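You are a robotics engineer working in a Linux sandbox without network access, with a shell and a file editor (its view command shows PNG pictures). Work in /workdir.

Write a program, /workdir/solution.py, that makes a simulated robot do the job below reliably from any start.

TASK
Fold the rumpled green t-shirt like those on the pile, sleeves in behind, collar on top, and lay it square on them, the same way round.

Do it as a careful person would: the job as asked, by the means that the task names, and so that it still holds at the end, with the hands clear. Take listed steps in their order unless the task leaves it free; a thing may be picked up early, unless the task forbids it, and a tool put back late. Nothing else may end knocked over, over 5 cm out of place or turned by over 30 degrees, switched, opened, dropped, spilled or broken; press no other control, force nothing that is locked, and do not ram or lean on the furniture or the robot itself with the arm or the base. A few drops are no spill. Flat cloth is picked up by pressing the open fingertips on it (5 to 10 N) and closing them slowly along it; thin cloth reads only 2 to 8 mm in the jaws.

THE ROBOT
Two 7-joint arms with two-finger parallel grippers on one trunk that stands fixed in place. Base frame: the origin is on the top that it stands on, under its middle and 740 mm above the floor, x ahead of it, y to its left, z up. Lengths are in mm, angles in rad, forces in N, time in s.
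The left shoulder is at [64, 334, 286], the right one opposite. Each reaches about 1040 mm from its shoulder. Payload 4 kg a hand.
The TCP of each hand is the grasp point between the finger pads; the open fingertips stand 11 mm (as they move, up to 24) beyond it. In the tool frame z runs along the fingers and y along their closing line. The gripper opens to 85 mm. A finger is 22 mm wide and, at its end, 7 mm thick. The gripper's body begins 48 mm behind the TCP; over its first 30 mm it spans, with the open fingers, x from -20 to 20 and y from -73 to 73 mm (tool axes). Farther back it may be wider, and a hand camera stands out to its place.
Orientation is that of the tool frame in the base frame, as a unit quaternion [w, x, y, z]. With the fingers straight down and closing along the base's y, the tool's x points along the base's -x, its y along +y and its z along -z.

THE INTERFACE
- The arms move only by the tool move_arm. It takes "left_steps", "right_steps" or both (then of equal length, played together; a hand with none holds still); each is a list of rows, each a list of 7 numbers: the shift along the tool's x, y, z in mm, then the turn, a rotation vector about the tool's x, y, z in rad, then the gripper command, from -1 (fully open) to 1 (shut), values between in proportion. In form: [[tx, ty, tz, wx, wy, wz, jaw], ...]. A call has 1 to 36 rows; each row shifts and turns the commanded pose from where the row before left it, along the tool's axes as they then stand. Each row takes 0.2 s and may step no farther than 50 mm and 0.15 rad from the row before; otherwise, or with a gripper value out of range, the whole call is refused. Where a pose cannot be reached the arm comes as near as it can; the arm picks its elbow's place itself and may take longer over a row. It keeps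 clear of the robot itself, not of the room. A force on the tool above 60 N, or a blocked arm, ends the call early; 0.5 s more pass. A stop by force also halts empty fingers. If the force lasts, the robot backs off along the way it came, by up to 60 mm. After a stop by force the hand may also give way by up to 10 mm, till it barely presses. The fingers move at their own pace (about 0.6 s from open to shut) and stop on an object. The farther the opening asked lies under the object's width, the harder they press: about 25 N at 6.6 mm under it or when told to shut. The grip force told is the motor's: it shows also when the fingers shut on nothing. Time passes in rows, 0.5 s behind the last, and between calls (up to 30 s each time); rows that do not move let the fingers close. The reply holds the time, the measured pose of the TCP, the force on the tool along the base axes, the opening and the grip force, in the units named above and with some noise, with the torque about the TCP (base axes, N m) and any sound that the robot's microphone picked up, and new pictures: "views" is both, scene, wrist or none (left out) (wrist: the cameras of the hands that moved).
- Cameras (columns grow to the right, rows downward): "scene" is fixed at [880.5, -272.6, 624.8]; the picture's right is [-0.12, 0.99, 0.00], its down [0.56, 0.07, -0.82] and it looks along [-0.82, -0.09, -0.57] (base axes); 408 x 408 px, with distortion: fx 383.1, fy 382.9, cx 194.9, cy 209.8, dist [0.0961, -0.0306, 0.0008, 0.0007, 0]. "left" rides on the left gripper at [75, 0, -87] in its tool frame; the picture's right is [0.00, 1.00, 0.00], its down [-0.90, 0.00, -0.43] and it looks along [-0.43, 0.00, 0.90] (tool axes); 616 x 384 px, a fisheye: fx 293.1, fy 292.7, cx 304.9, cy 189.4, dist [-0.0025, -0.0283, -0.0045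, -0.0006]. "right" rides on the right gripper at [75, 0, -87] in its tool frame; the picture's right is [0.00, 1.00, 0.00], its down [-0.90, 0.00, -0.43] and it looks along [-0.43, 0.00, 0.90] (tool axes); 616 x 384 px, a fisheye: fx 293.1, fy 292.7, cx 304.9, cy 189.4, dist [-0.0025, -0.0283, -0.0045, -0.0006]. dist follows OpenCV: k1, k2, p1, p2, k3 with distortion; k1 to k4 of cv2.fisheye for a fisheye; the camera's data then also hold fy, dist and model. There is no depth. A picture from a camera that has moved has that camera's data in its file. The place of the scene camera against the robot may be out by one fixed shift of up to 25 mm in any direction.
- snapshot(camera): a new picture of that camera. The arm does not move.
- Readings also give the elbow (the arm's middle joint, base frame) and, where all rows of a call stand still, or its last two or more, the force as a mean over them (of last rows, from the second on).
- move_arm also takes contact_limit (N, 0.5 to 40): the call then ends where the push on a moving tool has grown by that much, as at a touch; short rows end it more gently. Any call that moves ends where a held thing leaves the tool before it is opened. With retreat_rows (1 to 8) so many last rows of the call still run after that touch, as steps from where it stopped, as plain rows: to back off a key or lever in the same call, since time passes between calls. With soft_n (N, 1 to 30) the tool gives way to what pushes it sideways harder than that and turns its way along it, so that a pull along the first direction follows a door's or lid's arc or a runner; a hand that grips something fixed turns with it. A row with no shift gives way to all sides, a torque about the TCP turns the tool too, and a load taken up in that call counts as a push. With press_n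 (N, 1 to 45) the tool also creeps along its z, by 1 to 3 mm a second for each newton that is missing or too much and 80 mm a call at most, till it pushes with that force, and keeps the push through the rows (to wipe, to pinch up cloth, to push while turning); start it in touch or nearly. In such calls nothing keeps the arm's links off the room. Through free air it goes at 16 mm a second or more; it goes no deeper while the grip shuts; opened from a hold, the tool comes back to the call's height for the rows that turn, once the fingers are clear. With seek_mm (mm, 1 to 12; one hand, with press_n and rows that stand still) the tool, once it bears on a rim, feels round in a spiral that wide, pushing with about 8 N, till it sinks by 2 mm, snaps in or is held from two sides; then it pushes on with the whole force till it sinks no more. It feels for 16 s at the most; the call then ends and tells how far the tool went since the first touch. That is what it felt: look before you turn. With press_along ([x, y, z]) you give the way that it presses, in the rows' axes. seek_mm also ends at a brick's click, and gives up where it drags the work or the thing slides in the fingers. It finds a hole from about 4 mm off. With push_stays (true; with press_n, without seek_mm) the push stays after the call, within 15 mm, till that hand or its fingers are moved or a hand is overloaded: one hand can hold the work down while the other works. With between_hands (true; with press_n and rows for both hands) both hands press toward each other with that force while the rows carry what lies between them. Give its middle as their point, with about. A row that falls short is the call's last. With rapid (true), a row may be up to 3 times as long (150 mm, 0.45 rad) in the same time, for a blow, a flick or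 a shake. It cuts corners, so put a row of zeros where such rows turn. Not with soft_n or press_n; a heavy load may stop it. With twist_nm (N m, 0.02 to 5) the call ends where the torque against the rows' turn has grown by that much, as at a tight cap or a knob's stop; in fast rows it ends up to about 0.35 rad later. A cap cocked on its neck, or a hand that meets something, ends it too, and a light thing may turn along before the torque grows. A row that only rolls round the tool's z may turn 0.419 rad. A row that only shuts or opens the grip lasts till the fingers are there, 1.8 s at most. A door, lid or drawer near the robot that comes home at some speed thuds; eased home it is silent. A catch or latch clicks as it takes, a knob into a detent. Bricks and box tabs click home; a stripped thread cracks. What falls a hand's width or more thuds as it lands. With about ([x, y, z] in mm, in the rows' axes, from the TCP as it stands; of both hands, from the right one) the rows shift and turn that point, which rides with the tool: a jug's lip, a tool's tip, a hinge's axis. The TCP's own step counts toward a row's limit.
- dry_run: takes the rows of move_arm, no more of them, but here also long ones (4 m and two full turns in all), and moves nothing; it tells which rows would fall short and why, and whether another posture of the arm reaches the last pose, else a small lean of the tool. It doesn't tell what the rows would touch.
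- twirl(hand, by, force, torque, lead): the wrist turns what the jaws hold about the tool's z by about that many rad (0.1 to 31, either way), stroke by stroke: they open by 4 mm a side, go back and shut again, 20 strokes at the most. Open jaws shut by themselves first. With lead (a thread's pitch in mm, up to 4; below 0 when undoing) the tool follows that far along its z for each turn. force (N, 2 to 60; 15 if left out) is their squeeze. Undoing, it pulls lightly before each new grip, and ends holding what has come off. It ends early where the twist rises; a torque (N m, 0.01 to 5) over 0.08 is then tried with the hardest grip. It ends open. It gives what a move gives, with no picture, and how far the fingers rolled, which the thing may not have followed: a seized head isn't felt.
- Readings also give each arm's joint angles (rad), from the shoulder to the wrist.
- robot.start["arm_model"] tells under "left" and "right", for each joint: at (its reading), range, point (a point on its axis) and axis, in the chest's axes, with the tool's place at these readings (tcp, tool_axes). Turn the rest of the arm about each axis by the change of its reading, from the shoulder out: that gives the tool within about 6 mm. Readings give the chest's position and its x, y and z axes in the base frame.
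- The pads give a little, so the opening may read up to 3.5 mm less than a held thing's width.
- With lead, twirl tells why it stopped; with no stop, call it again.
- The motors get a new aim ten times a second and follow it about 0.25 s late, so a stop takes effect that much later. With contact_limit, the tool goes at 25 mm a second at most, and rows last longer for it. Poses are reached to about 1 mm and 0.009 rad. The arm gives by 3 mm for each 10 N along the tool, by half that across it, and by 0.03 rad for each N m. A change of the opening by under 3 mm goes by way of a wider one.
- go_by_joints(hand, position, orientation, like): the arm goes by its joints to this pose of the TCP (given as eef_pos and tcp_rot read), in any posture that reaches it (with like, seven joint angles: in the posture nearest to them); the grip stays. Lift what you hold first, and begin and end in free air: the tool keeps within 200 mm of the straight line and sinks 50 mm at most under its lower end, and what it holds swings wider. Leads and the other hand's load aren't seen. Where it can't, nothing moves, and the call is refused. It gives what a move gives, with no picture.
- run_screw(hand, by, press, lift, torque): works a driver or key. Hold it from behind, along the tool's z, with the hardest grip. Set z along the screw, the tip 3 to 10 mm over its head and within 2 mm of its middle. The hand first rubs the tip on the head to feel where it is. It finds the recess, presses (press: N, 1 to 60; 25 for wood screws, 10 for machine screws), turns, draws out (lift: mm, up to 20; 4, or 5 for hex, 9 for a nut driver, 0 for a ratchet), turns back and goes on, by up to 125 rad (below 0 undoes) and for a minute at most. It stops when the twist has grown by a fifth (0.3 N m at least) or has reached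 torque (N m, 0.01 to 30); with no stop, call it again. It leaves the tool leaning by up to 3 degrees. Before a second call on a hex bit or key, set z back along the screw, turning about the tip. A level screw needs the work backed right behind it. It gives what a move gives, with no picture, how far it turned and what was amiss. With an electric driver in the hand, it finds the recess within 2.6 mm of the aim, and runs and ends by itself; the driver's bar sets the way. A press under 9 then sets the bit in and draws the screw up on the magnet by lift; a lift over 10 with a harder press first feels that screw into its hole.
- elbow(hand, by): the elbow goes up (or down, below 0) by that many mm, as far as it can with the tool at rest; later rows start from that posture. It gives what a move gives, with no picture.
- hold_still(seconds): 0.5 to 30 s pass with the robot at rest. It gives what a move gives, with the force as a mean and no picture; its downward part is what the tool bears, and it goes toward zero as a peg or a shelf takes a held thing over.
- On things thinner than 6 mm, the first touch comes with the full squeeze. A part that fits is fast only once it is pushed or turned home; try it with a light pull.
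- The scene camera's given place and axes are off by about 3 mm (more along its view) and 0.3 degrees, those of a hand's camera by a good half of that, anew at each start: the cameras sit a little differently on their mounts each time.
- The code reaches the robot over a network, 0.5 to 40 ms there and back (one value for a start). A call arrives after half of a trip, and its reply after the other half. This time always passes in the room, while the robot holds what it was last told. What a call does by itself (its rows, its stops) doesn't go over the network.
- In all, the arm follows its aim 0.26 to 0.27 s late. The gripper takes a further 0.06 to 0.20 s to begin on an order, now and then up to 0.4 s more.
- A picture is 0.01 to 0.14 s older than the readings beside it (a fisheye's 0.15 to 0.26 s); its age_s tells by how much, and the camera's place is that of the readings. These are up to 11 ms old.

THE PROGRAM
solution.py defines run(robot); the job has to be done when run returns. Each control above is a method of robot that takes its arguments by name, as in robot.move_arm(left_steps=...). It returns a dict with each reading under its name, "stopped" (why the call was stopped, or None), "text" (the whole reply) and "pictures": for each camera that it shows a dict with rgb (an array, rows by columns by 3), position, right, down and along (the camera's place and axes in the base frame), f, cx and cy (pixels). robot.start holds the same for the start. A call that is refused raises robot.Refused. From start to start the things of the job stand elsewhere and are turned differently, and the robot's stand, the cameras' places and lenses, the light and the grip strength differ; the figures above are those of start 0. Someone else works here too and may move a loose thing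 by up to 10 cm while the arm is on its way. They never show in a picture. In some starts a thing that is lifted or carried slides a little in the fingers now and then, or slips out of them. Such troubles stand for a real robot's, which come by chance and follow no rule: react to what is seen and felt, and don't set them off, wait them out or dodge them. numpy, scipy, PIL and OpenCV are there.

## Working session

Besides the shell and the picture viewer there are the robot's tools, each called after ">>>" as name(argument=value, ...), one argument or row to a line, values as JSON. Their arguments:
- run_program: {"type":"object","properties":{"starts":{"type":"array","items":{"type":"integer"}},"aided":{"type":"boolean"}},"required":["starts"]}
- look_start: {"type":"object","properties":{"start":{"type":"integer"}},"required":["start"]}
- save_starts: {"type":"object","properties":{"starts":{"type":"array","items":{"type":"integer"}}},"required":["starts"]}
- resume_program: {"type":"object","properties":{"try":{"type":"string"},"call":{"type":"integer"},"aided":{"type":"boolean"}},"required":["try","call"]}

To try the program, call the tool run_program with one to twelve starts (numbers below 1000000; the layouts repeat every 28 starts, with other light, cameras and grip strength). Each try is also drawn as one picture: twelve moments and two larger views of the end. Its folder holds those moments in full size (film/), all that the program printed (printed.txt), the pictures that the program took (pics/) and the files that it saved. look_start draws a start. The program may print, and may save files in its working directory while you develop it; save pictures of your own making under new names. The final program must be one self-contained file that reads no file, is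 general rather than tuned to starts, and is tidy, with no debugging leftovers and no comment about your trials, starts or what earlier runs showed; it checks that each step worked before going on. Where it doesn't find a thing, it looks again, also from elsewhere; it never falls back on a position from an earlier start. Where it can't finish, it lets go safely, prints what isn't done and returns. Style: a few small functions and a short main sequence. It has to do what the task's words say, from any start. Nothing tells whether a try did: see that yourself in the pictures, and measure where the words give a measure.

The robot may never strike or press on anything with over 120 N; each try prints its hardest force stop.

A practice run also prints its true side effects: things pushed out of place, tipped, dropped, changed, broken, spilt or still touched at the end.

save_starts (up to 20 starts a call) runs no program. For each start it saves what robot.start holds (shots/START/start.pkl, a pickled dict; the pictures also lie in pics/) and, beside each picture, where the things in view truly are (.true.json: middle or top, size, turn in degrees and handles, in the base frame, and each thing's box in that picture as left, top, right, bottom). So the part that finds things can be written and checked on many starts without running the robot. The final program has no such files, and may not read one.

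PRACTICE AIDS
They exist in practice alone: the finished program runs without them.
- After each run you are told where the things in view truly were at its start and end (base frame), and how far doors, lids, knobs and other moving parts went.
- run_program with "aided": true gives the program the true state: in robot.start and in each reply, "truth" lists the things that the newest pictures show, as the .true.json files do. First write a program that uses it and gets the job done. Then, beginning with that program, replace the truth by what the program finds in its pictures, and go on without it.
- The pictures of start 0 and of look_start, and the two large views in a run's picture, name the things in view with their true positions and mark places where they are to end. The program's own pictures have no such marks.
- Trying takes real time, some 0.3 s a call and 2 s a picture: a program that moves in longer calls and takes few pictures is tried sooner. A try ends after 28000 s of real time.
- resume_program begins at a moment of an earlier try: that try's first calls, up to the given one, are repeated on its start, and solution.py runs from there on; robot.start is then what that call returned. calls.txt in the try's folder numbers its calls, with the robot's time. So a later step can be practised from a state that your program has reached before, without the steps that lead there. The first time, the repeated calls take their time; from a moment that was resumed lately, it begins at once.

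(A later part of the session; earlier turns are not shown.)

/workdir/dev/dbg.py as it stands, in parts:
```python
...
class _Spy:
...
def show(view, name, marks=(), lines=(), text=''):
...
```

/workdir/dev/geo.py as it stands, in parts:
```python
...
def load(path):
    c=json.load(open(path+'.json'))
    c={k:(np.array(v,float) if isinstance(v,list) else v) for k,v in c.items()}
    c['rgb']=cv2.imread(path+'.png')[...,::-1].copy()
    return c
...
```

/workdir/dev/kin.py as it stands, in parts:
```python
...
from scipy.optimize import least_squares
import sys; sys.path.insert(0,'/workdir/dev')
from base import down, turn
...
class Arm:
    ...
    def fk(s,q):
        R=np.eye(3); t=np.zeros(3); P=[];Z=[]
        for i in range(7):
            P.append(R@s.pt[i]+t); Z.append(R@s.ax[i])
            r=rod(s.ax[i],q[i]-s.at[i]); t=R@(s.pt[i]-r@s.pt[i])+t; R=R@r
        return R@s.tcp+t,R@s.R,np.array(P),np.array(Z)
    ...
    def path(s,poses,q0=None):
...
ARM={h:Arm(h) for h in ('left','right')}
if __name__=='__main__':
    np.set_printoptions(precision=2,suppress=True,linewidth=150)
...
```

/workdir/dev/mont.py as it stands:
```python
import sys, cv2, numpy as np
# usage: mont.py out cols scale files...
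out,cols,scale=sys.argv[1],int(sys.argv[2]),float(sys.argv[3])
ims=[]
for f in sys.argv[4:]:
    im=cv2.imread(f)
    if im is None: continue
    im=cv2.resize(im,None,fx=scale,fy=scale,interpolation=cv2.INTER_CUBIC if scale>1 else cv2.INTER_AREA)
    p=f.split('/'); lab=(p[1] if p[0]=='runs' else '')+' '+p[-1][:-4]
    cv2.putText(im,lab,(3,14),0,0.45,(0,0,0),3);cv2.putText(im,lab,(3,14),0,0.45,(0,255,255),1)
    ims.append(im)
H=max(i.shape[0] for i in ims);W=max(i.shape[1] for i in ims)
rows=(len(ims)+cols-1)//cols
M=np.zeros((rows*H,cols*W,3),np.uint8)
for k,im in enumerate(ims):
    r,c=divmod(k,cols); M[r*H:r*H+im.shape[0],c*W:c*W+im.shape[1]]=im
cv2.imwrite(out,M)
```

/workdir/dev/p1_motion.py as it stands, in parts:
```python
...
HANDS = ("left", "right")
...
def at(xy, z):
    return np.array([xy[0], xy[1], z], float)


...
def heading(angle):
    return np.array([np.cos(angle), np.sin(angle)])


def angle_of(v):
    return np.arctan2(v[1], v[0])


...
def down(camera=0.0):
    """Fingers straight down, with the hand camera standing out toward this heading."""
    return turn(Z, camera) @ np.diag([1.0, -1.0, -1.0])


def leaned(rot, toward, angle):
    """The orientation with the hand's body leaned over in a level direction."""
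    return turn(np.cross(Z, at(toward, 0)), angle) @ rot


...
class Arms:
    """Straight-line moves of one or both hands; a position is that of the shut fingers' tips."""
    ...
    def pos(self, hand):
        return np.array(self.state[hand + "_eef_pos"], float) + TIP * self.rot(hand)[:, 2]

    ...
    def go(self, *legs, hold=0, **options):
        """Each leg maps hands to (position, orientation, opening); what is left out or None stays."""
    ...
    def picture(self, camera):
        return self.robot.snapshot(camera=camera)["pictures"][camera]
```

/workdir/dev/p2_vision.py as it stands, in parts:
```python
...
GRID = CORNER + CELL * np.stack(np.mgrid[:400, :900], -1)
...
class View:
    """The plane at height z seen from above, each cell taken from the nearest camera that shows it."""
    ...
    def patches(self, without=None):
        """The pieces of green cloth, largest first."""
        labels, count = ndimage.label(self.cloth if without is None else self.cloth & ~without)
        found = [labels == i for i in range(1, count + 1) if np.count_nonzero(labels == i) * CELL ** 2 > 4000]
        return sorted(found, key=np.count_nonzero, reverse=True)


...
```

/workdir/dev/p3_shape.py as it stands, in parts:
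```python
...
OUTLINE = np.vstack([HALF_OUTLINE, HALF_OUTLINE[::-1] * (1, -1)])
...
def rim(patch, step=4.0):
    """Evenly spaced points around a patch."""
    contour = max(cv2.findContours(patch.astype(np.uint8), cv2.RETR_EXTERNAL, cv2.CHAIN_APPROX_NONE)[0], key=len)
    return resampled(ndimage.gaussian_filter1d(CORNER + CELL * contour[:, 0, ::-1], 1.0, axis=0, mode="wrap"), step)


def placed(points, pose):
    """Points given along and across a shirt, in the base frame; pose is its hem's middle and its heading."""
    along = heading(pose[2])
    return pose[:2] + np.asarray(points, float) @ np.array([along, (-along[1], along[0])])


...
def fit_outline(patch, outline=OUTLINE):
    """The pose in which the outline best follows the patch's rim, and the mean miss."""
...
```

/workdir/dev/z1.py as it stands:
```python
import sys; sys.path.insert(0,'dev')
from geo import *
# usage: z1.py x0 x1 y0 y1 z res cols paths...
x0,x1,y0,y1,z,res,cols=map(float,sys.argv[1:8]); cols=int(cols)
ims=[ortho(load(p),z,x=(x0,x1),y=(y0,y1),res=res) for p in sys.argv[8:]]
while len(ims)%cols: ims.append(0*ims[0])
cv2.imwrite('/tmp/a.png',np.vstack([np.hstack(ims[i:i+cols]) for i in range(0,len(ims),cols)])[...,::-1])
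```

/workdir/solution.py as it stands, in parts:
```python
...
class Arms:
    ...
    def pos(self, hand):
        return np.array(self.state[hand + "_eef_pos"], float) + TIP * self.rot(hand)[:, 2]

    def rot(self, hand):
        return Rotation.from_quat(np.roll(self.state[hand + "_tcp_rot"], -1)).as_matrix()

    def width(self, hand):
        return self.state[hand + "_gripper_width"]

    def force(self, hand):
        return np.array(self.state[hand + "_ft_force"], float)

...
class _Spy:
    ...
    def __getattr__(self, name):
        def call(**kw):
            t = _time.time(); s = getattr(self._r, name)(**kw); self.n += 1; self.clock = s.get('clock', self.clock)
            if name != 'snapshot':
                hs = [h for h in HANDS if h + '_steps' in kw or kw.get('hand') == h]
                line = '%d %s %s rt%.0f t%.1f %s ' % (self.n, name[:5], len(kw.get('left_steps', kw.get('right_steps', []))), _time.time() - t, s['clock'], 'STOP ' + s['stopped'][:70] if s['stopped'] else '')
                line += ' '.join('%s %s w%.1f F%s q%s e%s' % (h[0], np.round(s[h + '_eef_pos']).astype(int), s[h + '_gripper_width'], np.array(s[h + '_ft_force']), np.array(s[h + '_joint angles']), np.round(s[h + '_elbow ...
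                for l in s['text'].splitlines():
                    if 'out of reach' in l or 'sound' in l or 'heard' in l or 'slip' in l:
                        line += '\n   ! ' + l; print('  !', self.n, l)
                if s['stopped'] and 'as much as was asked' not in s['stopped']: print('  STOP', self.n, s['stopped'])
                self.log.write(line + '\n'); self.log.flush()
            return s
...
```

>>> resume_program(
  try="013_start0",
  call=27,
)

```text
start 0: the program ran to its end; ended at 168 s after 24 calls; force stops 0; side effects: none; picture: runs/018_start0/film.png
truly, at the start (base frame, mm): green t-shirt middle [309.0, -297.0, 26.0]; folded green t-shirt middle [257.0, 152.0, 31.0], turned 101.0 degrees; folded green t-shirt middle [246.0, 140.0, 10.0], turned 98.0 degrees
truly, at the end (base frame, mm): green t-shirt middle [261.0, 183.0, 56.0]; folded green t-shirt middle [257.0, 152.0, 31.0], turned 101.0 degrees; folded green t-shirt middle [246.0, 140.0, 10.0], turned 98.0 degrees
[294.8 -71.6  -1.6] 5.848436717006197
[ 389.3 -522.3    1.6] 8.589088423602831
221.32631393014856 -89.54677705628282 72.616519493904
```

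```bash
cd /workdir; d=$(ls -d runs/* | tail -1); cut -c1-250 $d/moves.txt; python3 dev/mont.py /tmp/b.png 4 0.95 $d/pics/*scene.png; L=$(ls $d/pics/*left.png | tail -1); python3 dev/z1.py 100 420 -20 330 58 0.6 2 ${L%.png} ${L%left.png}right; cp /tmp/a.png /tmp/c.png; python3 dev/mont.py /tmp/a.png 1 1 $d/view02*.png /tmp/c.png
```

```text
3 go_by 0 rt2 t108.5  r [ 450 -450  350] w85.0 F[ 0.3 -0.1  0.4] q[-0.1  0.2  0.3  1.5 -0.1  1.5  0.4] e[ 155 -345  696]
4 move_ 13 rt4 t111.7  l [368 -81  33] w40.1 F[-0.6  0.8 -0.5] q[ 0.8  0.8 -0.2  1.7  0.1  0.6 -1. ] e[276 127 587] r [ 352 -481   29] w40.1 F[-1.   0.3 -0.1] q[-0.2  0.6  0.3  2.2 -0.5  0.4 -0.6] e[ 293 -393  633]
5 move_ 12 rt64 t119.9  l [369 -84  26] w4.9 F[-0.6 -1.2  6.2] q[ 0.8  0.8 -0.2  1.7  0.1  0.6 -1. ] e[278 125 583] r [ 352 -481   26] w5.1 F[-0.9  0.7  8.4] q[-0.3  0.6  0.3  2.3 -0.5  0.4 -0.5] e[ 291 -394  634]
6 move_ 12 rt34 t122.8  l [531 -89 396] w3.2 F[ 0.2 -0.7  0.1] q[ 0.5  0.7 -0.3  0.7 -0.1  1.5 -0.7] e[291 221 619] r [ 529 -500  400] w3.4 F[-0.2  0.3 -1.3] q[-0.   0.5  0.6  1.  -0.3  1.8 -1. ] e[ 262 -347  656]
7 move_ 11 rt45 t126.4  l [272 -92 151] w3.2 F[ 0.3 -0.8 -0.1] q[ 0.5  0.5 -0.5  1.9 -0.3  0.6 -0.7] e[246 237 651] r [ 271 -502  154] w3.4 F[ 0.5  0.8 -0.3] q[ 0.   0.3  0.7  2.2 -0.1  0.9 -0.8] e[ 192 -336  685]
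8 move_ 6 rt37 t129.0  l [420 -89 111] w3.2 F[ 0.5 -0.9 -0.6] q[ 0.3  0.9 -0.4  1.3 -0.3  1.1 -0.6] e[387 234 534] r [ 422 -501  111] w3.4 F[-0.1  1.9 -0.5] q[ 0.   0.8  0.6  1.5 -0.2  1.4 -1. ] e[ 375 -336  562]
9 move_ 4 rt13 t130.3  l [463 -90  32] w3.2 F[ 0.  -0.6  0.9] q[ 0.3  1.2 -0.4  1.  -0.3  1.2 -0.5] e[436 213 440] r [ 464 -502   34] w3.4 F[1.2 0.8 0.1] q[-0.   1.1  0.5  1.2 -0.2  1.5 -1. ] e[ 436 -348  476]
10 move_ 3 rt16 t131.9  l [463 -90  32] w25.8 F[0.  0.  0.3] q[ 0.3  1.2 -0.4  1.  -0.3  1.2 -0.5] e[433 213 439] r [ 464 -502   34] w26.4 F[-0.5  0.   0. ] q[-0.   1.1  0.5  1.2 -0.2  1.5 -1. ] e[ 436 -348  476]
11 move_ 3 rt8 t133.9  l [491 -86 130] w25.8 F[ 0.2 -0.1  0.1] q[ 0.3  1.  -0.4  1.1 -0.2  1.2 -0.6] e[388 222 524] r [ 493 -498  133] w26.4 F[-0.6  0.   0.9] q[-0.   0.9  0.6  1.3 -0.2  1.5 -1. ] e[ 382 -342  557]
12 move_ 12 rt6 t136.8  l [ 432 -148  423] w85.3 F[-0.6 -0.3  0.1] q[ 0.8  0.7 -0.2  0.4  0.1  1.9 -0.9] e[261 132 596] r [ 440 -454  423] w85.1 F[ 0.3 -0.4  0.7] q[-0.1  0.3  0.3  1.1 -0.   1.8  0.4] e[ 185 -351  690]
13 move_ 13 rt10 t140.8  l [ 311 -309   34] w44.3 F[-1.   0.4  1.3] q[ 1.3  1.   0.1  1.2 -0.1  0.8 -2.7] e[174  -8 508] r [ 456 -324   32] w43.7 F[ 0.7 -0.3 -0.4] q[-0.2  0.7 -0.2  1.9 -0.1  0.7  1.8] e[ 328 -401  605]
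14 move_ 12 rt102 t149.2  l [ 316 -314   30] w6.4 F[ 3.2 -0.1  8. ] q[ 1.3  1.   0.1  1.1 -0.1  0.7 -2.7] e[172 -11 502] r [ 455 -323   26] w2.7 F[-2.3  0.1  6.7] q[-0.2  0.7 -0.2  1.9 -0.1  0.6  1.8] e[ 331 -400  600]
15 move_ 4 rt11 t150.5  l [ 322 -310  136] w3.2 F[ 2.8 -1.  -0.8] q[ 1.3  0.9  0.2  1.  -0.1  1.  -2.7] e[158  15 550] r [ 467 -324  139] w2.7 F[-2.9 -0.1  0.2] q[-0.2  0.6 -0.2  1.7 -0.1  1.   1.7] e[ 273 -389  645]
16 move_ 5 rt10 t152.1  l [ 352 -281  272] w3.2 F[ 2.4  0.2 -0.2] q[ 1.2  0.7  0.1  1.  -0.1  1.2 -2.4] e[160  70 602] r [ 494 -317  275] w2.7 F[-1.   0.  -0.7] q[-0.2  0.5 -0.1  1.4 -0.2  1.5  1.5] e[ 243 -376  663]
17 move_ 7 rt10 t154.1  l [ 367 -148  313] w3.2 F[ 1.6 -2.2 -0.6] q[ 1.   0.4  0.   1.4  0.   1.1 -1.7] e[153 189 673] r [ 461 -270  310] w2.7 F[-1.3  2.9  0.3] q[-0.   0.4 -0.   1.4 -0.2  1.5  0.7] e[ 208 -339  681]
18 move_ 4 rt8 t155.7  l [350  26 316] w3.2 F[ 1.1 -2.4 -0.8] q[ 0.3  0.1 -0.4  1.7 -0.2  1.  -0.8] e[114 319 704] r [ 375 -125  318] w2.7 F[-0.3  2.8 -0.9] q[ 0.5  0.1  0.2  1.7 -0.3  1.3 -0. ] e[ 107 -309  703]
19 move_ 11 rt16 t158.4  l [161 213 309] w3.2 F[ 0.9 -3.3 -0.7] q[ 0.2 -0.6  0.1  2.3 -0.4  1.3 -0.2] e[-169  377  633] r [189  58 308] w2.7 F[0.1 1.6 0.7] q[ 0.9  0.  -0.2  1.9 -0.3  0.9 -0.7] e[  78 -321  704]
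20 move_ 6 rt12 t160.2  l [256 231 190] w3.2 F[-0.2 -1.  -0.3] q[ 0.2 -0.   0.3  2.4 -0.5  0.9  0.2] e[ 50 337 707] r [282  78 189] w2.7 F[-0.2  1.7  0.3] q[ 0.7  0.4 -0.2  1.9 -0.4  0.6 -0.4] e[ 173 -236  681]
21 move_ 5 rt16 t161.9  l [326 245  90] w3.2 F[ 0.2 -2.   0.2] q[ 0.1  0.4  0.2  2.4 -0.9  0.6  0.8] e[230 325 673] r [355  92  88] w2.7 F[ 0.   1.5 -0.1] q[ 0.6  0.6 -0.2  1.9 -0.5  0.5 -0.2] e[ 270 -185  623]
22 move_ 3 rt11 t163.4  l [326 245  90] w26.3 F[-0.2 -0.7 -0.2] q[ 0.1  0.4  0.2  2.4 -0.9  0.6  0.8] e[230 325 673] r [354  91  89] w26.5 F[ 0.1 -0.3  0.3] q[ 0.6  0.6 -0.2  1.9 -0.5  0.5 -0.2] e[ 267 -189  626]
23 move_ 6 rt8 t165.3  l [344 321 181] w26.3 F[0.2 0.  0.4] q[-0.1  0.2  0.4  2.2 -0.6  0.9  0.7] e[130 343 700] r [408  29 182] w26.5 F[-0.9  0.1  0.2] q[ 0.5  0.5 -0.2  1.7 -0.4  0.8 -0.1] e[ 239 -246  657]
24 move_ 9 rt5 t167.9  l [402 201 425] w85.0 F[-1.1  0.  -0.2] q[ 0.5  0.1  0.2  1.4 -0.   1.7 -0.3] e[107 308 705] r [ 442 -201  421] w85.1 F[ 0.   0.5 -0.4] q[ 0.4  0.2  0.1  1.2 -0.   1.7 -0.3] e[ 144 -304  698]
```

View /tmp/a.png

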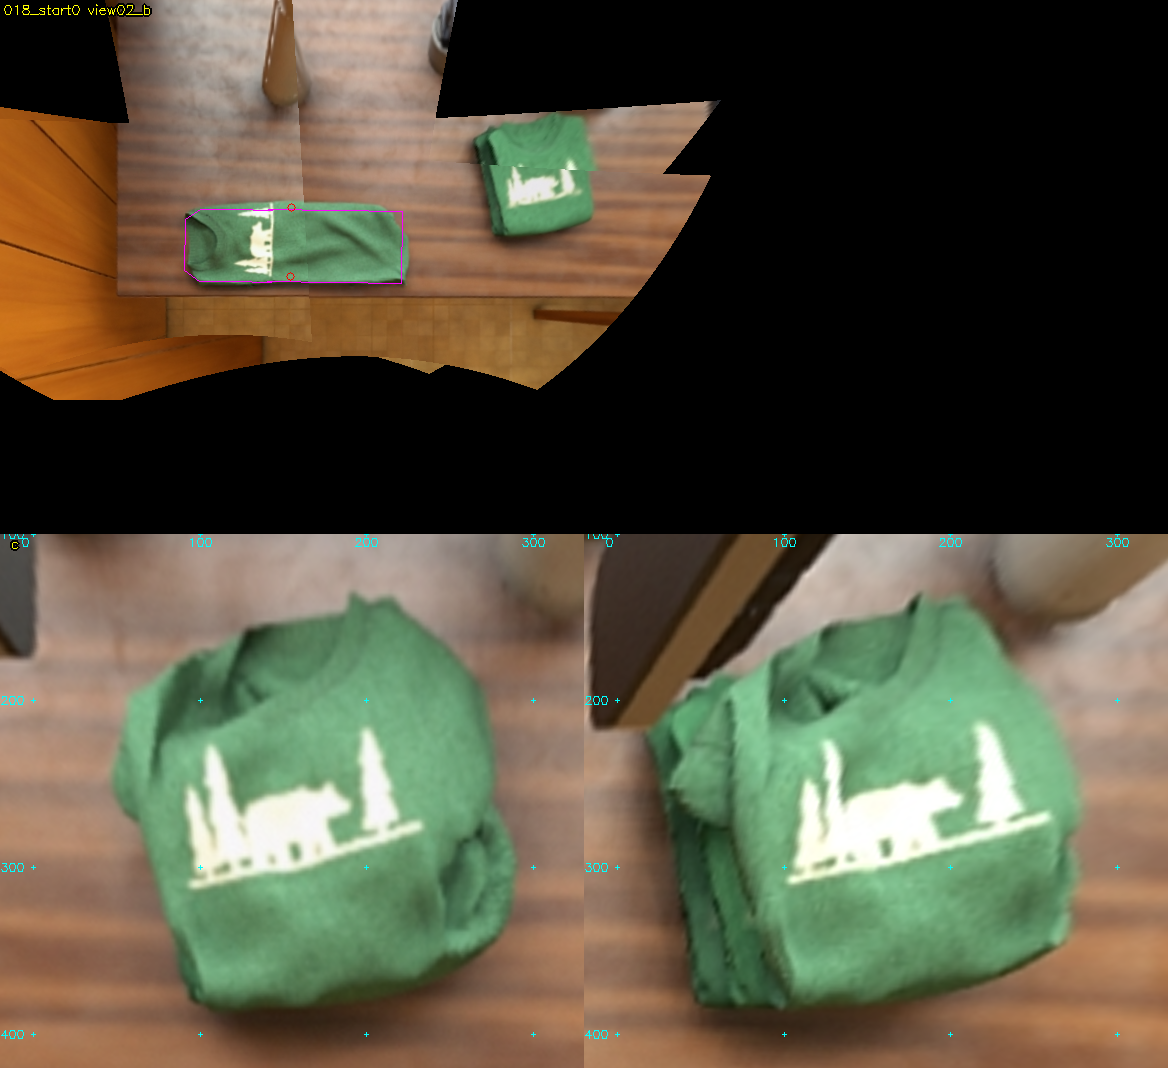

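View /tmp/b.png

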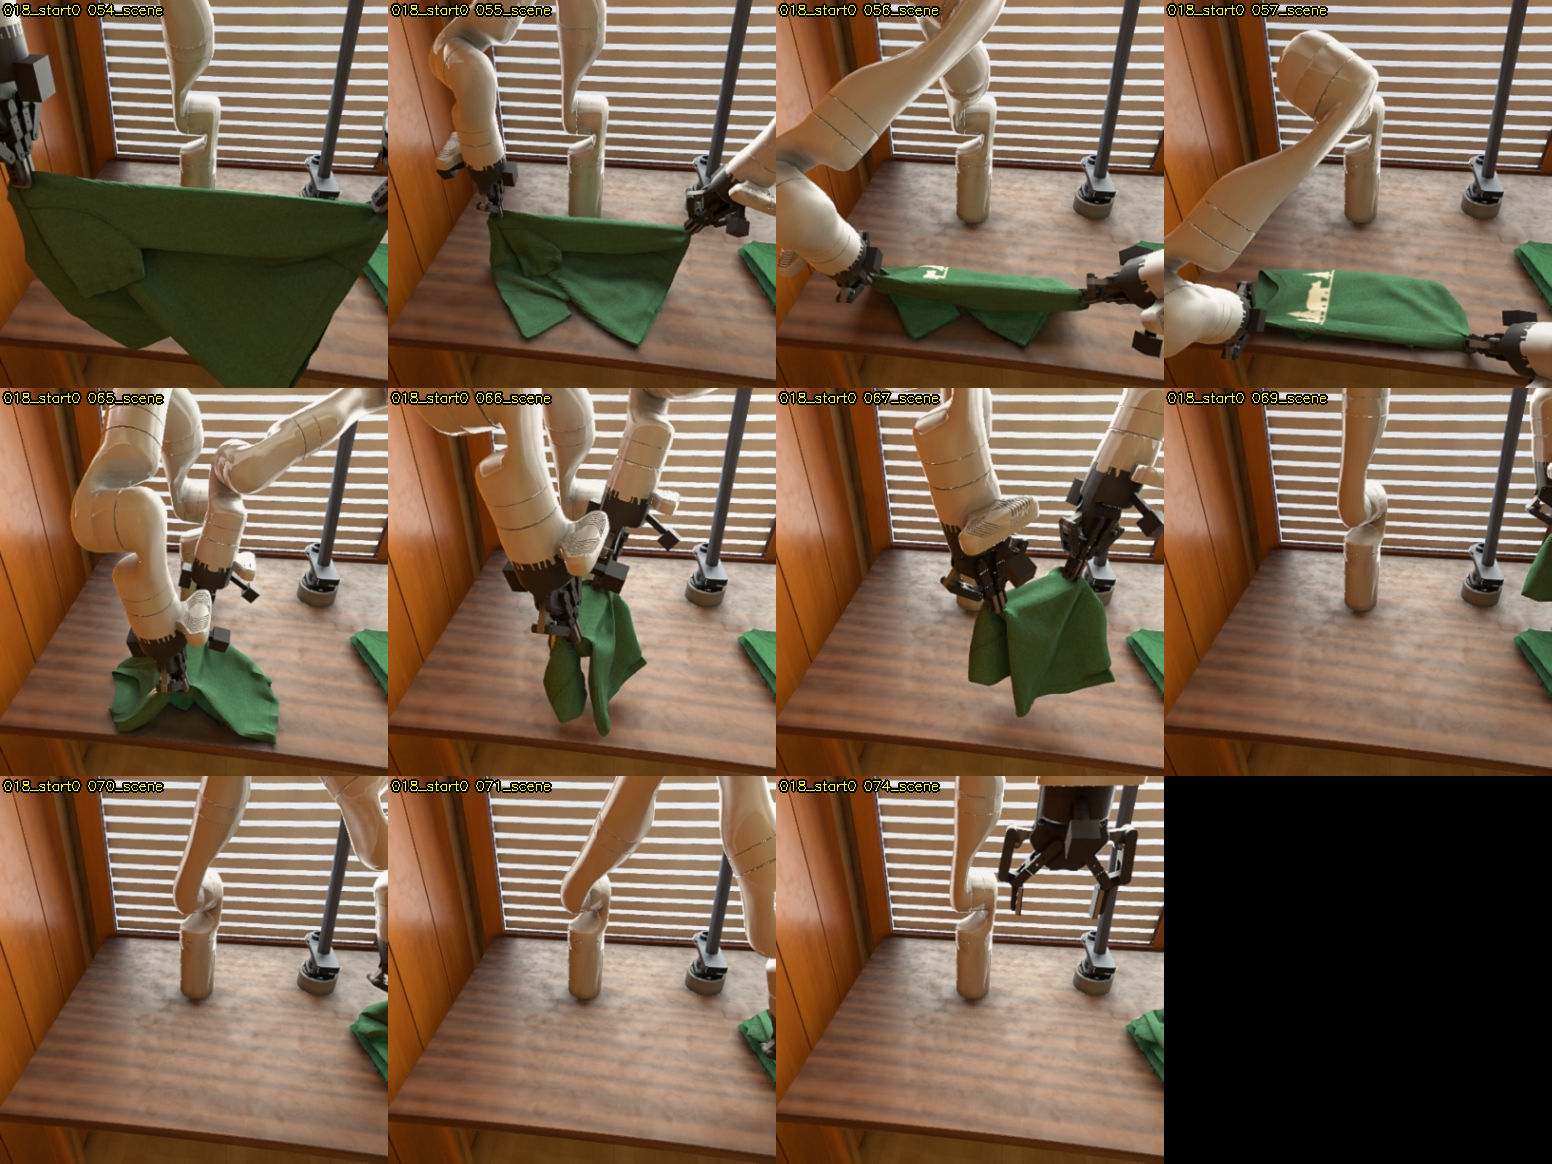

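```bash
cd /workdir
cat > dev/fake.py <<'E'
import sys, glob, numpy as np
sys.path.insert(0,'/workdir/dev')
from kin import ARM, Rot
from geo import load
H=('left','right')
def ik(A,p,R,q,w=300.,lam=2e-3,W=np.ones(7),bias=0.0):
    q=np.array(q,float)
    for _ in range(30):
        x,X,P,Z=A.fk(q)
        e=np.r_[(p-x)/w,Rot.from_matrix(R@X.T).as_rotvec()]
        if np.abs(e).max()<1e-3: break
        J=np.vstack([np.cross(Z,x-P).T/w,Z.T]); free=np.ones(7)
        for k in range(3):
            Jf=J*free*W
            dq=free*W*(Jf.T@np.linalg.solve(Jf@Jf.T+lam*np.eye(6),e))
            hit=((q+dq<A.rng[:,0])&(q<=A.rng[:,0]+1e-6))|((q+dq>A.rng[:,1])&(q>=A.rng[:,1]-1e-6))
            if not (hit&(free>0)).any(): break
            free=free*~hit
        dq*=min(1,0.2/max(np.abs(dq).max(),1e-9)); q=np.clip(q+dq,A.rng[:,0],A.rng[:,1])
    x,X=A.fk(q)[:2]
    return q,np.linalg.norm(p-x),Rot.from_matrix(R@X.T).magnitude()
class Fake:
    class Refused(Exception): pass
    def __init__(s,q,pics=None,**kw):
        s.q={h:np.array(q[h],float) for h in H}; s.w={h:85. for h in H}; s.clock=0; s.kw=kw; s.trace=[]
        s.pics={c:sorted(glob.glob(f'{pics}/*_{c}.png')) for c in H+('scene',)} if pics else None
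        s.start=s.reply()
    def pic(s,c): return load(s.pics[c].pop(0)[:-4]) if s.pics and s.pics[c] else None
    def reply(s,cams=(),text=''):
        d=dict(clock=s.clock,stopped=None,text=text,pictures={c:s.pic(c) for c in cams})
        for h in H:
            x,X,P,Z=ARM[h].fk(s.q[h])
            d.update({h+'_eef_pos':x,h+'_tcp_rot':np.roll(Rot.from_matrix(X).as_quat(),1),h+'_gripper_width':max(s.w[h],3),h+'_ft_force':np.zeros(3),h+'_joint angles':s.q[h].copy(),h+'_elbow':P[3]})
        return d
    def snapshot(s,camera): return s.reply([camera])
    def go_by_joints(s,hand,position,orientation,like):
        s.q[hand]=ik(ARM[hand],np.array(position,float),Rot.from_quat(np.roll(orientation,-1)).as_matrix(),like)[0]; s.clock+=4
        return s.reply()
    def move_arm(s,left_steps=None,right_steps=None,views=None,**opt):
        rows={h:r for h,r in zip(H,(left_steps,right_steps)) if r}; cmd={h:ARM[h].fk(s.q[h])[:2] for h in rows}; text=''
        n=len(next(iter(rows.values()))); assert 1<=n<=36
        for i in range(n):
            for h in rows:
                r=np.array(rows[h][i]); p,R=cmd[h]
                assert np.linalg.norm(r[:3])<=50 and np.linalg.norm(r[3:6])<=0.15 and abs(r[6])<=1+1e-9, r
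                for f in (0.5,1):
                    c=(p+R@r[:3]*f,R@Rot.from_rotvec(r[3:6]*f).as_matrix()); s.q[h],e,a=ik(ARM[h],*c,s.q[h],**s.kw)
                cmd[h]=c; s.w[h]=(1-r[6])*42.5
                if e>8 or a>0.06: text+=f'{h} out of reach row {i} {e:.0f} {a:.2f}\n'
            s.trace.append({h:s.q[h].copy() for h in H}); s.clock+=0.2
            if text: break
        s.clock+=0.5
        return s.reply({'wrist':list(rows),'both':list(rows)+['scene'],'scene':['scene']}.get(views,()),text)
if __name__=='__main__':
    import os,re,runpy
    for run in sys.argv[1:]:
        d=os.path.abspath(run); os.makedirs('/tmp/fk',exist_ok=True); os.chdir('/tmp/fk')
        g=runpy.run_path(d+'/solution.py'); Rd=g['down']()
        q={'left':ik(ARM['left'],np.array([370,-102,440]),Rd,[0.9,0.6,-0.2,0.7,0.1,1.9,-1.])[0],'right':ik(ARM['right'],np.array([370,-400,447]),Rd,[0.5,0,0.7,1.4,0,1.7,0.2])[0]}
        g['run'](Fake(q,d+'/pics'))
        for a,b in zip([l for l in open(d+'/moves.txt') if l[0]!=' '],[l for l in open('moves.txt') if l[0]!=' ']):
            print(a.split()[0],' | '.join(x+' / '+y for x,y in zip(re.findall(r'q\[(.*?)\]',a),re.findall(r'q\[(.*?)\]',b))))
        os.chdir('/workdir')
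E
python3 dev/fake.py runs/016_start0 runs/018_start0
```

```text
[294.8 -71.5  -1.6] 5.9228500904406305
[ 497.2 -247.6    3. ] 17.219414209482885Traceback (most recent call last):
  File "/workdir/dev/fake.py", line 60, in <module>
    g['run'](Fake(q,d+'/pics'))
    ~~~~~~~~^^^^^^^^^^^^^^^^^^^
  File "/workdir/runs/016_start0/solution.py", line 348, in run
    side, hem, sleeve = far_holds(p, pose, front); print(side, hem, sleeve)
                        ~~~~~~~~~^^^^^^^^^^^^^^^^
  File "/workdir/runs/016_start0/solution.py", line 314, in far_holds
    corner = near[np.argmax(near @ (-1, 1))]
                  ~~~~~~~~~^^^^^^^^^^^^^^^^
    return _wrapfunc(a, 'argmax', axis=axis, out=out, **kwds)
    return bound(*args, **kwds)
ValueError: attempt to get argmax of an empty sequence
```

```bash
cd /workdir; sed -i "s|sorted(glob.glob(f'{pics}/\*_{c}.png')) for|sorted(glob.glob(f'{pics}/*_{c}.png'))[1:] for|" dev/fake.py; python3 dev/fake.py runs/016_start0 runs/018_start0
```

```text
[294.8 -71.6  -1.6] 5.848436717006197
[ 266.  -108.5   -1.6] 7.579538216736588
1.0 [ 47.5 155.8] [344.8 210.9]
[ 270.6 -109.9   -1.6] 6.9446501103608265
-386.101279646944 -179.84991423619067
3  0.7  0.9 -0.4  1.5  0.5  0.8  0.3 /  0.7  0.9 -0.4  1.5  0.5  0.8  0.3 |  0.   0.7  0.7  2.2 -0.9  0.5 -0.3 / -0.   0.7  0.6  2.2 -0.8  0.5 -0.3
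4  0.7  0.9 -0.4  1.5  0.5  0.8  0.3 /  0.7  0.9 -0.4  1.5  0.5  0.8  0.3 |  0.   0.7  0.6  2.2 -0.9  0.5 -0.3 / -0.   0.7  0.6  2.2 -0.8  0.5 -0.3
5  0.7  0.8 -0.5  0.4  0.4  1.8  0.7 /  0.6  0.8 -0.5  0.4  0.4  1.8  0.7 |  0.1  0.6  1.   1.  -0.5  1.8 -0.9 /  0.1  0.5  1.   1.  -0.5  1.8 -0.9
6  1.1  0.8 -0.4  1.8  0.5  0.7 -0.2 /  1.   0.8 -0.4  1.8  0.5  0.7 -0.2 |  0.   0.7  0.9  2.4 -0.6  0.5 -0.2 / -0.   0.7  0.8  2.4 -0.6  0.5 -0.2
7  1.1  0.8 -0.4  1.8  0.5  0.7 -0.2 /  1.   0.8 -0.4  1.8  0.5  0.7 -0.2 |  0.   0.7  0.9  2.4 -0.6  0.5 -0.2 / -0.   0.7  0.8  2.4 -0.6  0.5 -0.2
8  1.   0.6 -0.5  1.8  0.4  0.9 -0.1 /  1.   0.6 -0.5  1.8  0.4  0.9 -0.1 |  0.3  0.4  1.3  2.4 -0.3  0.7 -0.3 /  0.2  0.4  1.3  2.4 -0.2  0.7 -0.4
9  1.   0.7 -0.1  0.5  0.1  1.9 -1.  /  1.   0.6 -0.2  0.5  0.1  1.9 -1.  |  1.5 -0.2  1.6  1.4  0.2  1.8  0.1 /  1.5 -0.3  1.4  1.4  0.3  1.8 -0. 
10  0.7  1.  -0.4  1.2  0.4  1.   0.4 /  0.7  1.  -0.4  1.2  0.4  1.   0.4 |  2.4 -0.7  2.6  2.   0.6  0.6 -1.8 /  2.4 -0.8  2.6  2.   0.7  0.6 -1.9
11  0.7  1.  -0.4  1.2  0.4  1.   0.4 /  0.7  1.  -0.4  1.2  0.4  1.   0.4 |  2.4 -0.8  2.6  2.   0.6  0.6 -1.8 /  2.4 -0.8  2.6  2.   0.7  0.6 -1.9
12  1.2  0.8 -0.2  1.7  0.7  0.7 -0.2 /  1.2  0.8 -0.2  1.7  0.7  0.7 -0.2 |  2.3 -0.6  2.7  2.4  0.8  0.5 -1.9 /  2.3 -0.6  2.7  2.4  0.8  0.5 -1.9
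13  1.2  0.8 -0.2  1.7  0.7  0.7 -0.2 /  1.2  0.8 -0.2  1.7  0.7  0.7 -0.2 |  2.3 -0.6  2.7  2.4  0.8  0.5 -1.9 /  2.3 -0.6  2.7  2.4  0.8  0.5 -1.9
14  1.2  0.7 -0.2  1.6  0.6  0.8 -0.2 /  1.2  0.7 -0.2  1.6  0.6  0.9 -0.1 |  1.9 -0.3  2.4  2.4  0.5  0.7 -1.5 /  1.9 -0.3  2.4  2.4  0.5  0.7 -1.5
15  1.   0.6 -0.   0.5  0.   1.9 -1.  /  1.   0.6 -0.   0.5  0.   1.9 -1.  |  1.6 -0.4  1.4  1.4  0.4  1.8 -0.1 /  1.8 -0.   2.2  1.4  0.   1.7  0.4
16  0.5  0.2  0.   1.3 -0.   1.7 -0.5 /  0.5  0.2  0.1  1.3 -0.   1.7 -0.5
17  1.2  0.6  0.6  2.4 -1.   0.4  0.2 /  1.4  0.7  1.   2.4 -1.2  0.6  0.4
18  1.2  0.6  0.6  2.4 -1.   0.4  0.2 /  1.4  0.7  1.   2.4 -1.2  0.6  0.4
19  1.4 -0.3  1.   2.3  0.3  1.  -0.6 /  2.   0.3  2.3  2.3 -0.3  1.   0.4
20  1.3 -1.   1.7  2.2  0.6  1.1  0.  /  1.7 -0.9  2.7  1.9  0.   1.   1. 
21  1.3 -1.   1.7  2.2  0.6  1.1  0.  /  1.7 -0.9  2.7  1.9  0.   1.   1. 
22  1.3 -1.   1.8  2.1  0.6  1.1  0.1 /  1.6 -0.7  2.7  1.7 -0.   1.3  1. 
23  1.   0.6 -0.1  0.5  0.   1.9 -1.  /  1.   0.6 -0.   0.5  0.   1.9 -1.  |  1.5 -0.3  1.4  1.4  0.3  1.8 -0.  /  2.  -0.   2.4  1.4  0.   1.7  0.4
24  1.8 -0.6  1.7  1.2  0.6  1.8  0.1 /  2.1 -0.4  2.4  1.1  0.2  1.7  0.4
25  0.2  0.5  0.   2.4 -0.1  0.4 -0.1 /  0.3  0.5  0.   2.4 -0.1  0.3 -0.1
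26  0.2  0.5  0.   2.4 -0.1  0.3 -0.1 /  0.3  0.5  0.   2.4 -0.1  0.3 -0.1
27  0.7 -0.  -0.1  1.8 -0.   1.3 -0.7 /  0.7 -0.  -0.   1.8 -0.   1.3 -0.7
28  0.6 -0.2 -0.3  1.9 -0.1  1.4 -2.6 /  0.6 -0.2 -0.3  1.9 -0.   1.4 -2.7
29  0.2  0.9 -0.   1.5 -0.3  1.4 -1.9 /  0.2  0.9 -0.   1.5 -0.3  1.5 -1.8
30  0.2  0.9 -0.   1.5 -0.3  1.4 -1.9 /  0.2  0.9 -0.   1.5 -0.3  1.5 -1.8
31  0.2  0.7  0.   1.5 -0.2  1.4 -1.9 /  0.2  0.7  0.   1.5 -0.2  1.4 -1.9
32  0.2  0.1 -0.4  1.3  0.   1.7 -0.6 /  0.2  0.1 -0.3  1.3  0.   1.7 -0.6
[294.8 -71.6  -1.6] 5.848436717006197
[ 389.3 -522.3    1.6] 8.589088423602831
221.32631393014856 -89.54677705628282 72.616519493904
3 -0.1  0.2  0.3  1.5 -0.1  1.5  0.4 / -0.1  0.2  0.3  1.5 -0.1  1.5  0.4
4  0.8  0.8 -0.2  1.7  0.1  0.6 -1.  /  0.8  0.8 -0.2  1.7  0.1  0.6 -1.  | -0.2  0.6  0.3  2.2 -0.5  0.4 -0.6 / -0.2  0.6  0.3  2.3 -0.5  0.4 -0.5
5  0.8  0.8 -0.2  1.7  0.1  0.6 -1.  /  0.8  0.8 -0.2  1.7  0.1  0.6 -1.  | -0.3  0.6  0.3  2.3 -0.5  0.4 -0.5 / -0.2  0.6  0.3  2.3 -0.5  0.4 -0.5
6  0.5  0.7 -0.3  0.7 -0.1  1.5 -0.7 /  0.5  0.6 -0.3  0.7 -0.1  1.5 -0.7 | -0.   0.5  0.6  1.  -0.3  1.8 -1.  / -0.   0.5  0.6  1.  -0.3  1.8 -1. 
7  0.5  0.5 -0.5  1.9 -0.3  0.6 -0.7 /  0.5  0.5 -0.5  1.9 -0.3  0.6 -0.7 |  0.   0.3  0.7  2.2 -0.1  0.9 -0.8 /  0.   0.3  0.7  2.2 -0.1  0.9 -0.8
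8  0.3  0.9 -0.4  1.3 -0.3  1.1 -0.6 /  0.3  0.9 -0.4  1.3 -0.3  1.1 -0.6 |  0.   0.8  0.6  1.5 -0.2  1.4 -1.  /  0.   0.8  0.6  1.5 -0.2  1.4 -1. 
9  0.3  1.2 -0.4  1.  -0.3  1.2 -0.5 /  0.3  1.2 -0.4  1.  -0.3  1.2 -0.5 | -0.   1.1  0.5  1.2 -0.2  1.5 -1.  / -0.   1.1  0.6  1.2 -0.2  1.5 -1. 
10  0.3  1.2 -0.4  1.  -0.3  1.2 -0.5 /  0.3  1.2 -0.4  1.  -0.3  1.2 -0.5 | -0.   1.1  0.5  1.2 -0.2  1.5 -1.  / -0.   1.1  0.6  1.2 -0.2  1.5 -1. 
11  0.3  1.  -0.4  1.1 -0.2  1.2 -0.6 /  0.3  1.  -0.4  1.1 -0.2  1.2 -0.6 | -0.   0.9  0.6  1.3 -0.2  1.5 -1.  / -0.   0.9  0.6  1.3 -0.3  1.5 -1. 
12  0.8  0.7 -0.2  0.4  0.1  1.9 -0.9 /  0.8  0.7 -0.2  0.4  0.1  1.9 -0.9 | -0.1  0.3  0.3  1.1 -0.   1.8  0.4 / -0.1  0.3  0.3  1.1 -0.   1.8  0.4
13  1.3  1.   0.1  1.2 -0.1  0.8 -2.7 /  1.3  1.   0.1  1.1 -0.1  0.8 -2.7 | -0.2  0.7 -0.2  1.9 -0.1  0.7  1.8 / -0.2  0.7 -0.1  1.9 -0.2  0.6  1.8
14  1.3  1.   0.1  1.1 -0.1  0.7 -2.7 /  1.3  1.   0.1  1.1 -0.1  0.8 -2.7 | -0.2  0.7 -0.2  1.9 -0.1  0.6  1.8 / -0.2  0.7 -0.1  1.9 -0.2  0.6  1.8
15  1.3  0.9  0.2  1.  -0.1  1.  -2.7 /  1.3  0.9  0.2  1.  -0.1  1.  -2.7 | -0.2  0.6 -0.2  1.7 -0.1  1.   1.7 / -0.2  0.6 -0.1  1.7 -0.1  1.   1.7
16  1.2  0.7  0.1  1.  -0.1  1.2 -2.4 /  1.2  0.7  0.1  1.  -0.1  1.2 -2.4 | -0.2  0.5 -0.1  1.4 -0.2  1.5  1.5 / -0.2  0.5 -0.1  1.4 -0.2  1.4  1.5
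17  1.   0.4  0.   1.4  0.   1.1 -1.7 /  1.   0.4 -0.   1.4  0.   1.1 -1.7 | -0.   0.4 -0.   1.4 -0.2  1.5  0.7 / -0.   0.4  0.   1.4 -0.2  1.5  0.7
18  0.3  0.1 -0.4  1.7 -0.2  1.  -0.8 /  0.6  0.1 -0.1  1.8 -0.2  1.  -0.8 |  0.5  0.1  0.2  1.7 -0.3  1.3 -0.  /  0.3  0.1 -0.   1.8 -0.3  1.2 -0. 
19  0.2 -0.6  0.1  2.3 -0.4  1.3 -0.2 /  0.5 -0.6  0.2  2.3 -0.3  1.3 -0.5 |  0.9  0.  -0.2  1.9 -0.3  0.9 -0.7 /  0.7  0.1 -0.4  1.9 -0.3  0.9 -0.7
20  0.2 -0.   0.3  2.4 -0.5  0.9  0.2 /  0.6 -0.   0.7  2.4 -0.5  0.9  0.2 |  0.7  0.4 -0.2  1.9 -0.4  0.6 -0.4 /  0.6  0.4 -0.3  1.9 -0.3  0.6 -0.5
21  0.1  0.4  0.2  2.4 -0.9  0.6  0.8 /  0.4  0.5  0.6  2.4 -1.   0.8  1.  |  0.6  0.6 -0.2  1.9 -0.5  0.5 -0.2 /  0.5  0.7 -0.3  1.9 -0.3  0.4 -0.3
22  0.1  0.4  0.2  2.4 -0.9  0.6  0.8 /  0.4  0.5  0.6  2.4 -1.   0.8  1.  |  0.6  0.6 -0.2  1.9 -0.5  0.5 -0.2 /  0.5  0.7 -0.3  1.9 -0.3  0.4 -0.3
23 -0.1  0.2  0.4  2.2 -0.6  0.9  0.7 /  0.3  0.2  0.8  2.2 -0.6  1.   0.8 |  0.5  0.5 -0.2  1.7 -0.4  0.8 -0.1 /  0.3  0.5 -0.3  1.8 -0.3  0.8 -0.2
24  0.5  0.1  0.2  1.4 -0.   1.7 -0.3 /  0.8  0.1  0.5  1.4 -0.1  1.7 -0.3 |  0.4  0.2  0.1  1.2 -0.   1.7 -0.3 /  0.2  0.2 -0.1  1.2  0.   1.7 -0.4
```

```bash
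cd /workdir
cat > dev/e11.py <<'E'
def quat(rot):
    return np.roll(Rotation.from_matrix(rot).as_quat(), 1).tolist()

def look(A, y):
    R = leaned(down(), X, 0.12)
    A.go({"left": ((430, y + 150, 400), R, 85), "right": ((450, y - 150, 400), R, 85)}, hold=1, views="wrist")
    return View([A.state["pictures"][h] for h in HANDS])

def pinch(A, spots, z=6):
    """spots: hand -> (end point, outward direction, camera heading, opening, scoop?)"""
    start = {h: p + d * w / 2 * s for h, (p, d, c, w, s) in spots.items()}
    A.go({h: (at(start[h], 60), leaned(down(c), d, 0.1 * s), w) for h, (p, d, c, w, s) in spots.items()}, {h: (at(start[h], z),) for h in spots})
    A.go({**{h: (None,) for h in spots}, "rows": 4}, {**{h: (A.pos(h) + at(p - start[h], 0), None, 0) for h, (p, *_) in spots.items()}, "rows": 8}, hold=1, press_n=7, views="wrist")

def local(points, pose):
    along = heading(pose[2])
    return (np.asarray(points, float) - pose[:2]) @ np.array([along, (-along[1], along[0])]).T

def ends(patch, pose, u):
    pts = local(GRID[patch], pose)
    v = pts[np.abs(pts[:, 1] - u) < 6, 0]
    return v.min(), v.max()

def sides(patch, pose, v):
    pts = local(GRID[patch], pose)
    u = pts[np.abs(pts[:, 0] - v) < 6, 1]
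    return u.min(), u.max()

def shirt(v):
    return [p for p in v.patches() if GRID[p].mean(0)[1] < -50][0]

def run(robot):
    A = Arms(_Spy(robot)); front = 487; yc = -300; xc = 285
    v = View([A.picture(h) for h in HANDS]); p = shirt(v); pose, cost = fit_outline(p); print(pose, cost)
    pile = (np.array([257., 152.]), heading(np.radians(191)))
    A.state = A.robot.go_by_joints(hand="right", position=[450, -450, 350], orientation=quat(down()), like=[0.3, 0.3, 0, 1.4, 0, 1.4, -0.3])
    along = heading(pose[2]); across = heading(pose[2] + np.pi / 2)
    uh = sides(p, pose, 40)[1] - 80; us = 84
    M = {"left": np.array([ends(p, pose, uh)[0] + 36, uh]), "right": np.array([ends(p, pose, us)[1] - 15, us])}
    P = {h: placed(M[h], pose) for h in HANDS}
    show(v, "a", lines=[placed(OUTLINE, pose)], marks=P.values())
    pinch(A, {"left": (P["left"], -along, pose[2] + np.pi / 2, 44, 1), "right": (P["right"], across, pose[2], 40, 0)})
    R = {"left": leaned(down(0), Y, 0.4), "right": down(-np.pi / 2)}
    span = np.linalg.norm(P["left"] - P["right"]) + 4
    Yh = {"left": yc - 10 + span / 2, "right": yc - 10 - span / 2}
    def both(x, z, lean=0):
        return {h: ((x, Yh[h], z), leaned(R[h], X, lean)) for h in HANDS}
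    A.go({h: (A.pos(h) + (20, 0, 100),) for h in HANDS}, both(front - 10, 360), both(front + 40, 360), views="scene")
    A.go(both(front + 40, 200), both(350, 70), both(xc - 94 + 16, 12), views="scene")
    A.go({h: (None, None, 24) for h in HANDS}, hold=1)
    A.go(both(xc - 94 - 14, 18), both(xc - 94 + 10, 80), both(380, 150))
    v = look(A, yc); p = shirt(v)
    out = OUTLINE.copy(); out[:, 1] = np.maximum(out[:, 1], -76 - out[:, 0] * 18 / 420)
    pose, cost = fit_outline(p, out); print(pose, cost)
    along = heading(pose[2]); across = heading(pose[2] + np.pi / 2)
    vs = np.arange(40, 380, 20.); near = np.polyfit(vs, [sides(p, pose, x)[0] for x in vs], 1); print(near)
    line = placed([(0, np.polyval(near, 0) + 154), (420, np.polyval(near, 420) + 192)], pose)
    uh = sides(p, pose, 40)[1]; hem = np.array([ends(p, pose, uh - 20)[0] + 16, uh - 26])
    world = rim(p, 2.0); pts = local(world, pose)
    ok = (world[:, 0] < front - 22) & (pts[:, 0] > 320) & (pts[:, 1] < 222); sleeve = pts[ok][np.argmax(pts[ok][:, 1])] + (-18, 0)
    P = {"left": placed(hem, pose), "right": placed(sleeve, pose)}
    show(v, "b", lines=[placed(out, pose), line], marks=P.values())
    pinch(A, {"left": (P["left"], across, pose[2], 34, 1), "right": (P["right"], across, pose[2], 36, 0)})
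    P["right"] = P["right"] - 16 * across
    n = heading(angle_of(line[1] - line[0]) + np.pi / 2); r = {h: (P[h] - line[0]) @ n for h in HANDS}; print(r)
    def arc(a):
        return {h: (at(P[h] - n * r[h] * (1 - np.cos(a)), 12 + 0.8 * r[h] * np.sin(a)), leaned(down(pose[2]), -n, 0.1 * a)) for h in HANDS}
    A.go(*[{**arc(a), "step": 30} for a in (0.6, 1.1, 1.6, 2.1, 2.6, np.pi)], views="scene")
    A.go({h: (None, None, 24) for h in HANDS}, hold=1)
    A.go({h: (A.pos(h) + (-35, 0, 6),) for h in HANDS}, {h: (A.pos(h) + (-15, 0, 80),) for h in HANDS}, both(380, 150))
    v = look(A, yc); p = shirt(v)
    out = OUTLINE.copy(); w = 76 + out[:, 0] * 18 / 420; out[:, 1] = np.clip(out[:, 1], -w, w)
    pose, cost = fit_outline(p, out); print(pose, cost)
    if pose[2] > 0: pose = np.r_[placed([425, 0], pose), pose[2] - np.pi]
    along = heading(pose[2]); u0 = np.mean(sides(p, pose, 40)); u1 = np.mean(sides(p, pose, 360)); a = ends(p, pose, u0)[0]; b = local(GRID[p], pose)[:, 0].max()
    h = "right"; p0 = placed([a + 36, u0], pose); p1 = placed([b - 14 - 36, u1], pose)
    show(v, "c", lines=[placed(out, pose)], marks=[p0, p1])
    A.go({"left": ((400, 150, 400),)})
    pinch(A, {h: (p0, -along, 0, 44, 1)})
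    def hem(f, z, lean, outw): return {h: (at(p0 + f * (p1 - p0), z), leaned(leaned(down(0), along, lean), X, outw)), "step": 35}
    A.go(hem(0.12, 70, 0, 0.1), hem(0.4, 130, 0.1, 0.2), views="scene")
    A.go(hem(0.75, 110, 0.3, 0.2), views="scene")
    A.go(hem(1, 26, 0.5, 0.1), views="scene")
    A.go({h: (None, None, 24)}, hold=1)
    A.go(hem(1.12, 30, 0.5, 0.1), hem(1.12, 100, 0.3, 0.2))
    v = look(A, yc); p = shirt(v); show(v, "d")
    u1 = np.mean(sides(p, pose, 360)); a, b = ends(p, pose, u1); print(a, b)
    p0 = placed([b - 44, u1], pose)
    A.go({"left": ((400, 450, 400),)})
    pinch(A, {h: (p0, along, 0, 54, 1)}, 14)
    A.go({h: (at(p0 - 50 * along + (20, 0), 110), leaned(down(0), X, 0.1)), "step": 35}, {h: (at(p0 - 150 * along + (120, 0), 270), down(0)), "step": 35}, views="scene")
    out = -pile[1]; R = down(angle_of(out) + np.pi / 2)
    def over(s, z, lean): return {h: (at(pile[0] + s * out, z), leaned(R, out, lean)), "step": 30}
    A.go({h: ((430, -150, 280), R)}, views="scene")
    A.go({**over(130, 280, 0), "step": 40}, hold=1, views="both")
    A.go(over(125, 215, 0.1), over(30, 140, 0.2), over(-68, 66, 0.3), views="both")
    A.go({h: (None, None, 30)}, hold=1)
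    A.go(over(-115, 70, 0.3), over(-100, 150, 0.3))
    A.go({"left": ((400, 300, 400), down(), 85), "right": ((440, -50, 400), down(), 85)}, hold=1, views="both")
    show(View([A.state["pictures"]["left"]], 55), "e")
E
cat dev/p1_motion.py dev/p2_vision.py dev/p3_shape.py dev/dbg.py dev/e11.py > solution.py; python3 -c "import solution"
```

```text
(no output)
```

>>> resume_program(
  try="013_start0",
  call=27,
)

```text
start 0: the program ran to its end; ended at 195 s after 35 calls; force stops 0; side effects: none; picture: runs/019_start0/film.png
truly, at the start (base frame, mm): green t-shirt middle [309.0, -297.0, 26.0]; folded green t-shirt middle [257.0, 152.0, 31.0], turned 101.0 degrees; folded green t-shirt middle [246.0, 140.0, 10.0], turned 98.0 degrees
truly, at the end (base frame, mm): green t-shirt middle [350.0, 99.0, 35.0]; folded green t-shirt middle [257.0, 152.0, 31.0], turned 101.0 degrees
[294.8 -71.6  -1.6] 5.844731863113293
[244.3 -94.9  -1.4] 6.589953447774644
[ -0.1 -61.3]
{'left': np.float64(27.379433753437098), 'right': np.float64(71.50776385828678)}
[262.1 -96.   -1.5] 4.929836908006007
208.537505550025 428.97862145027415
```

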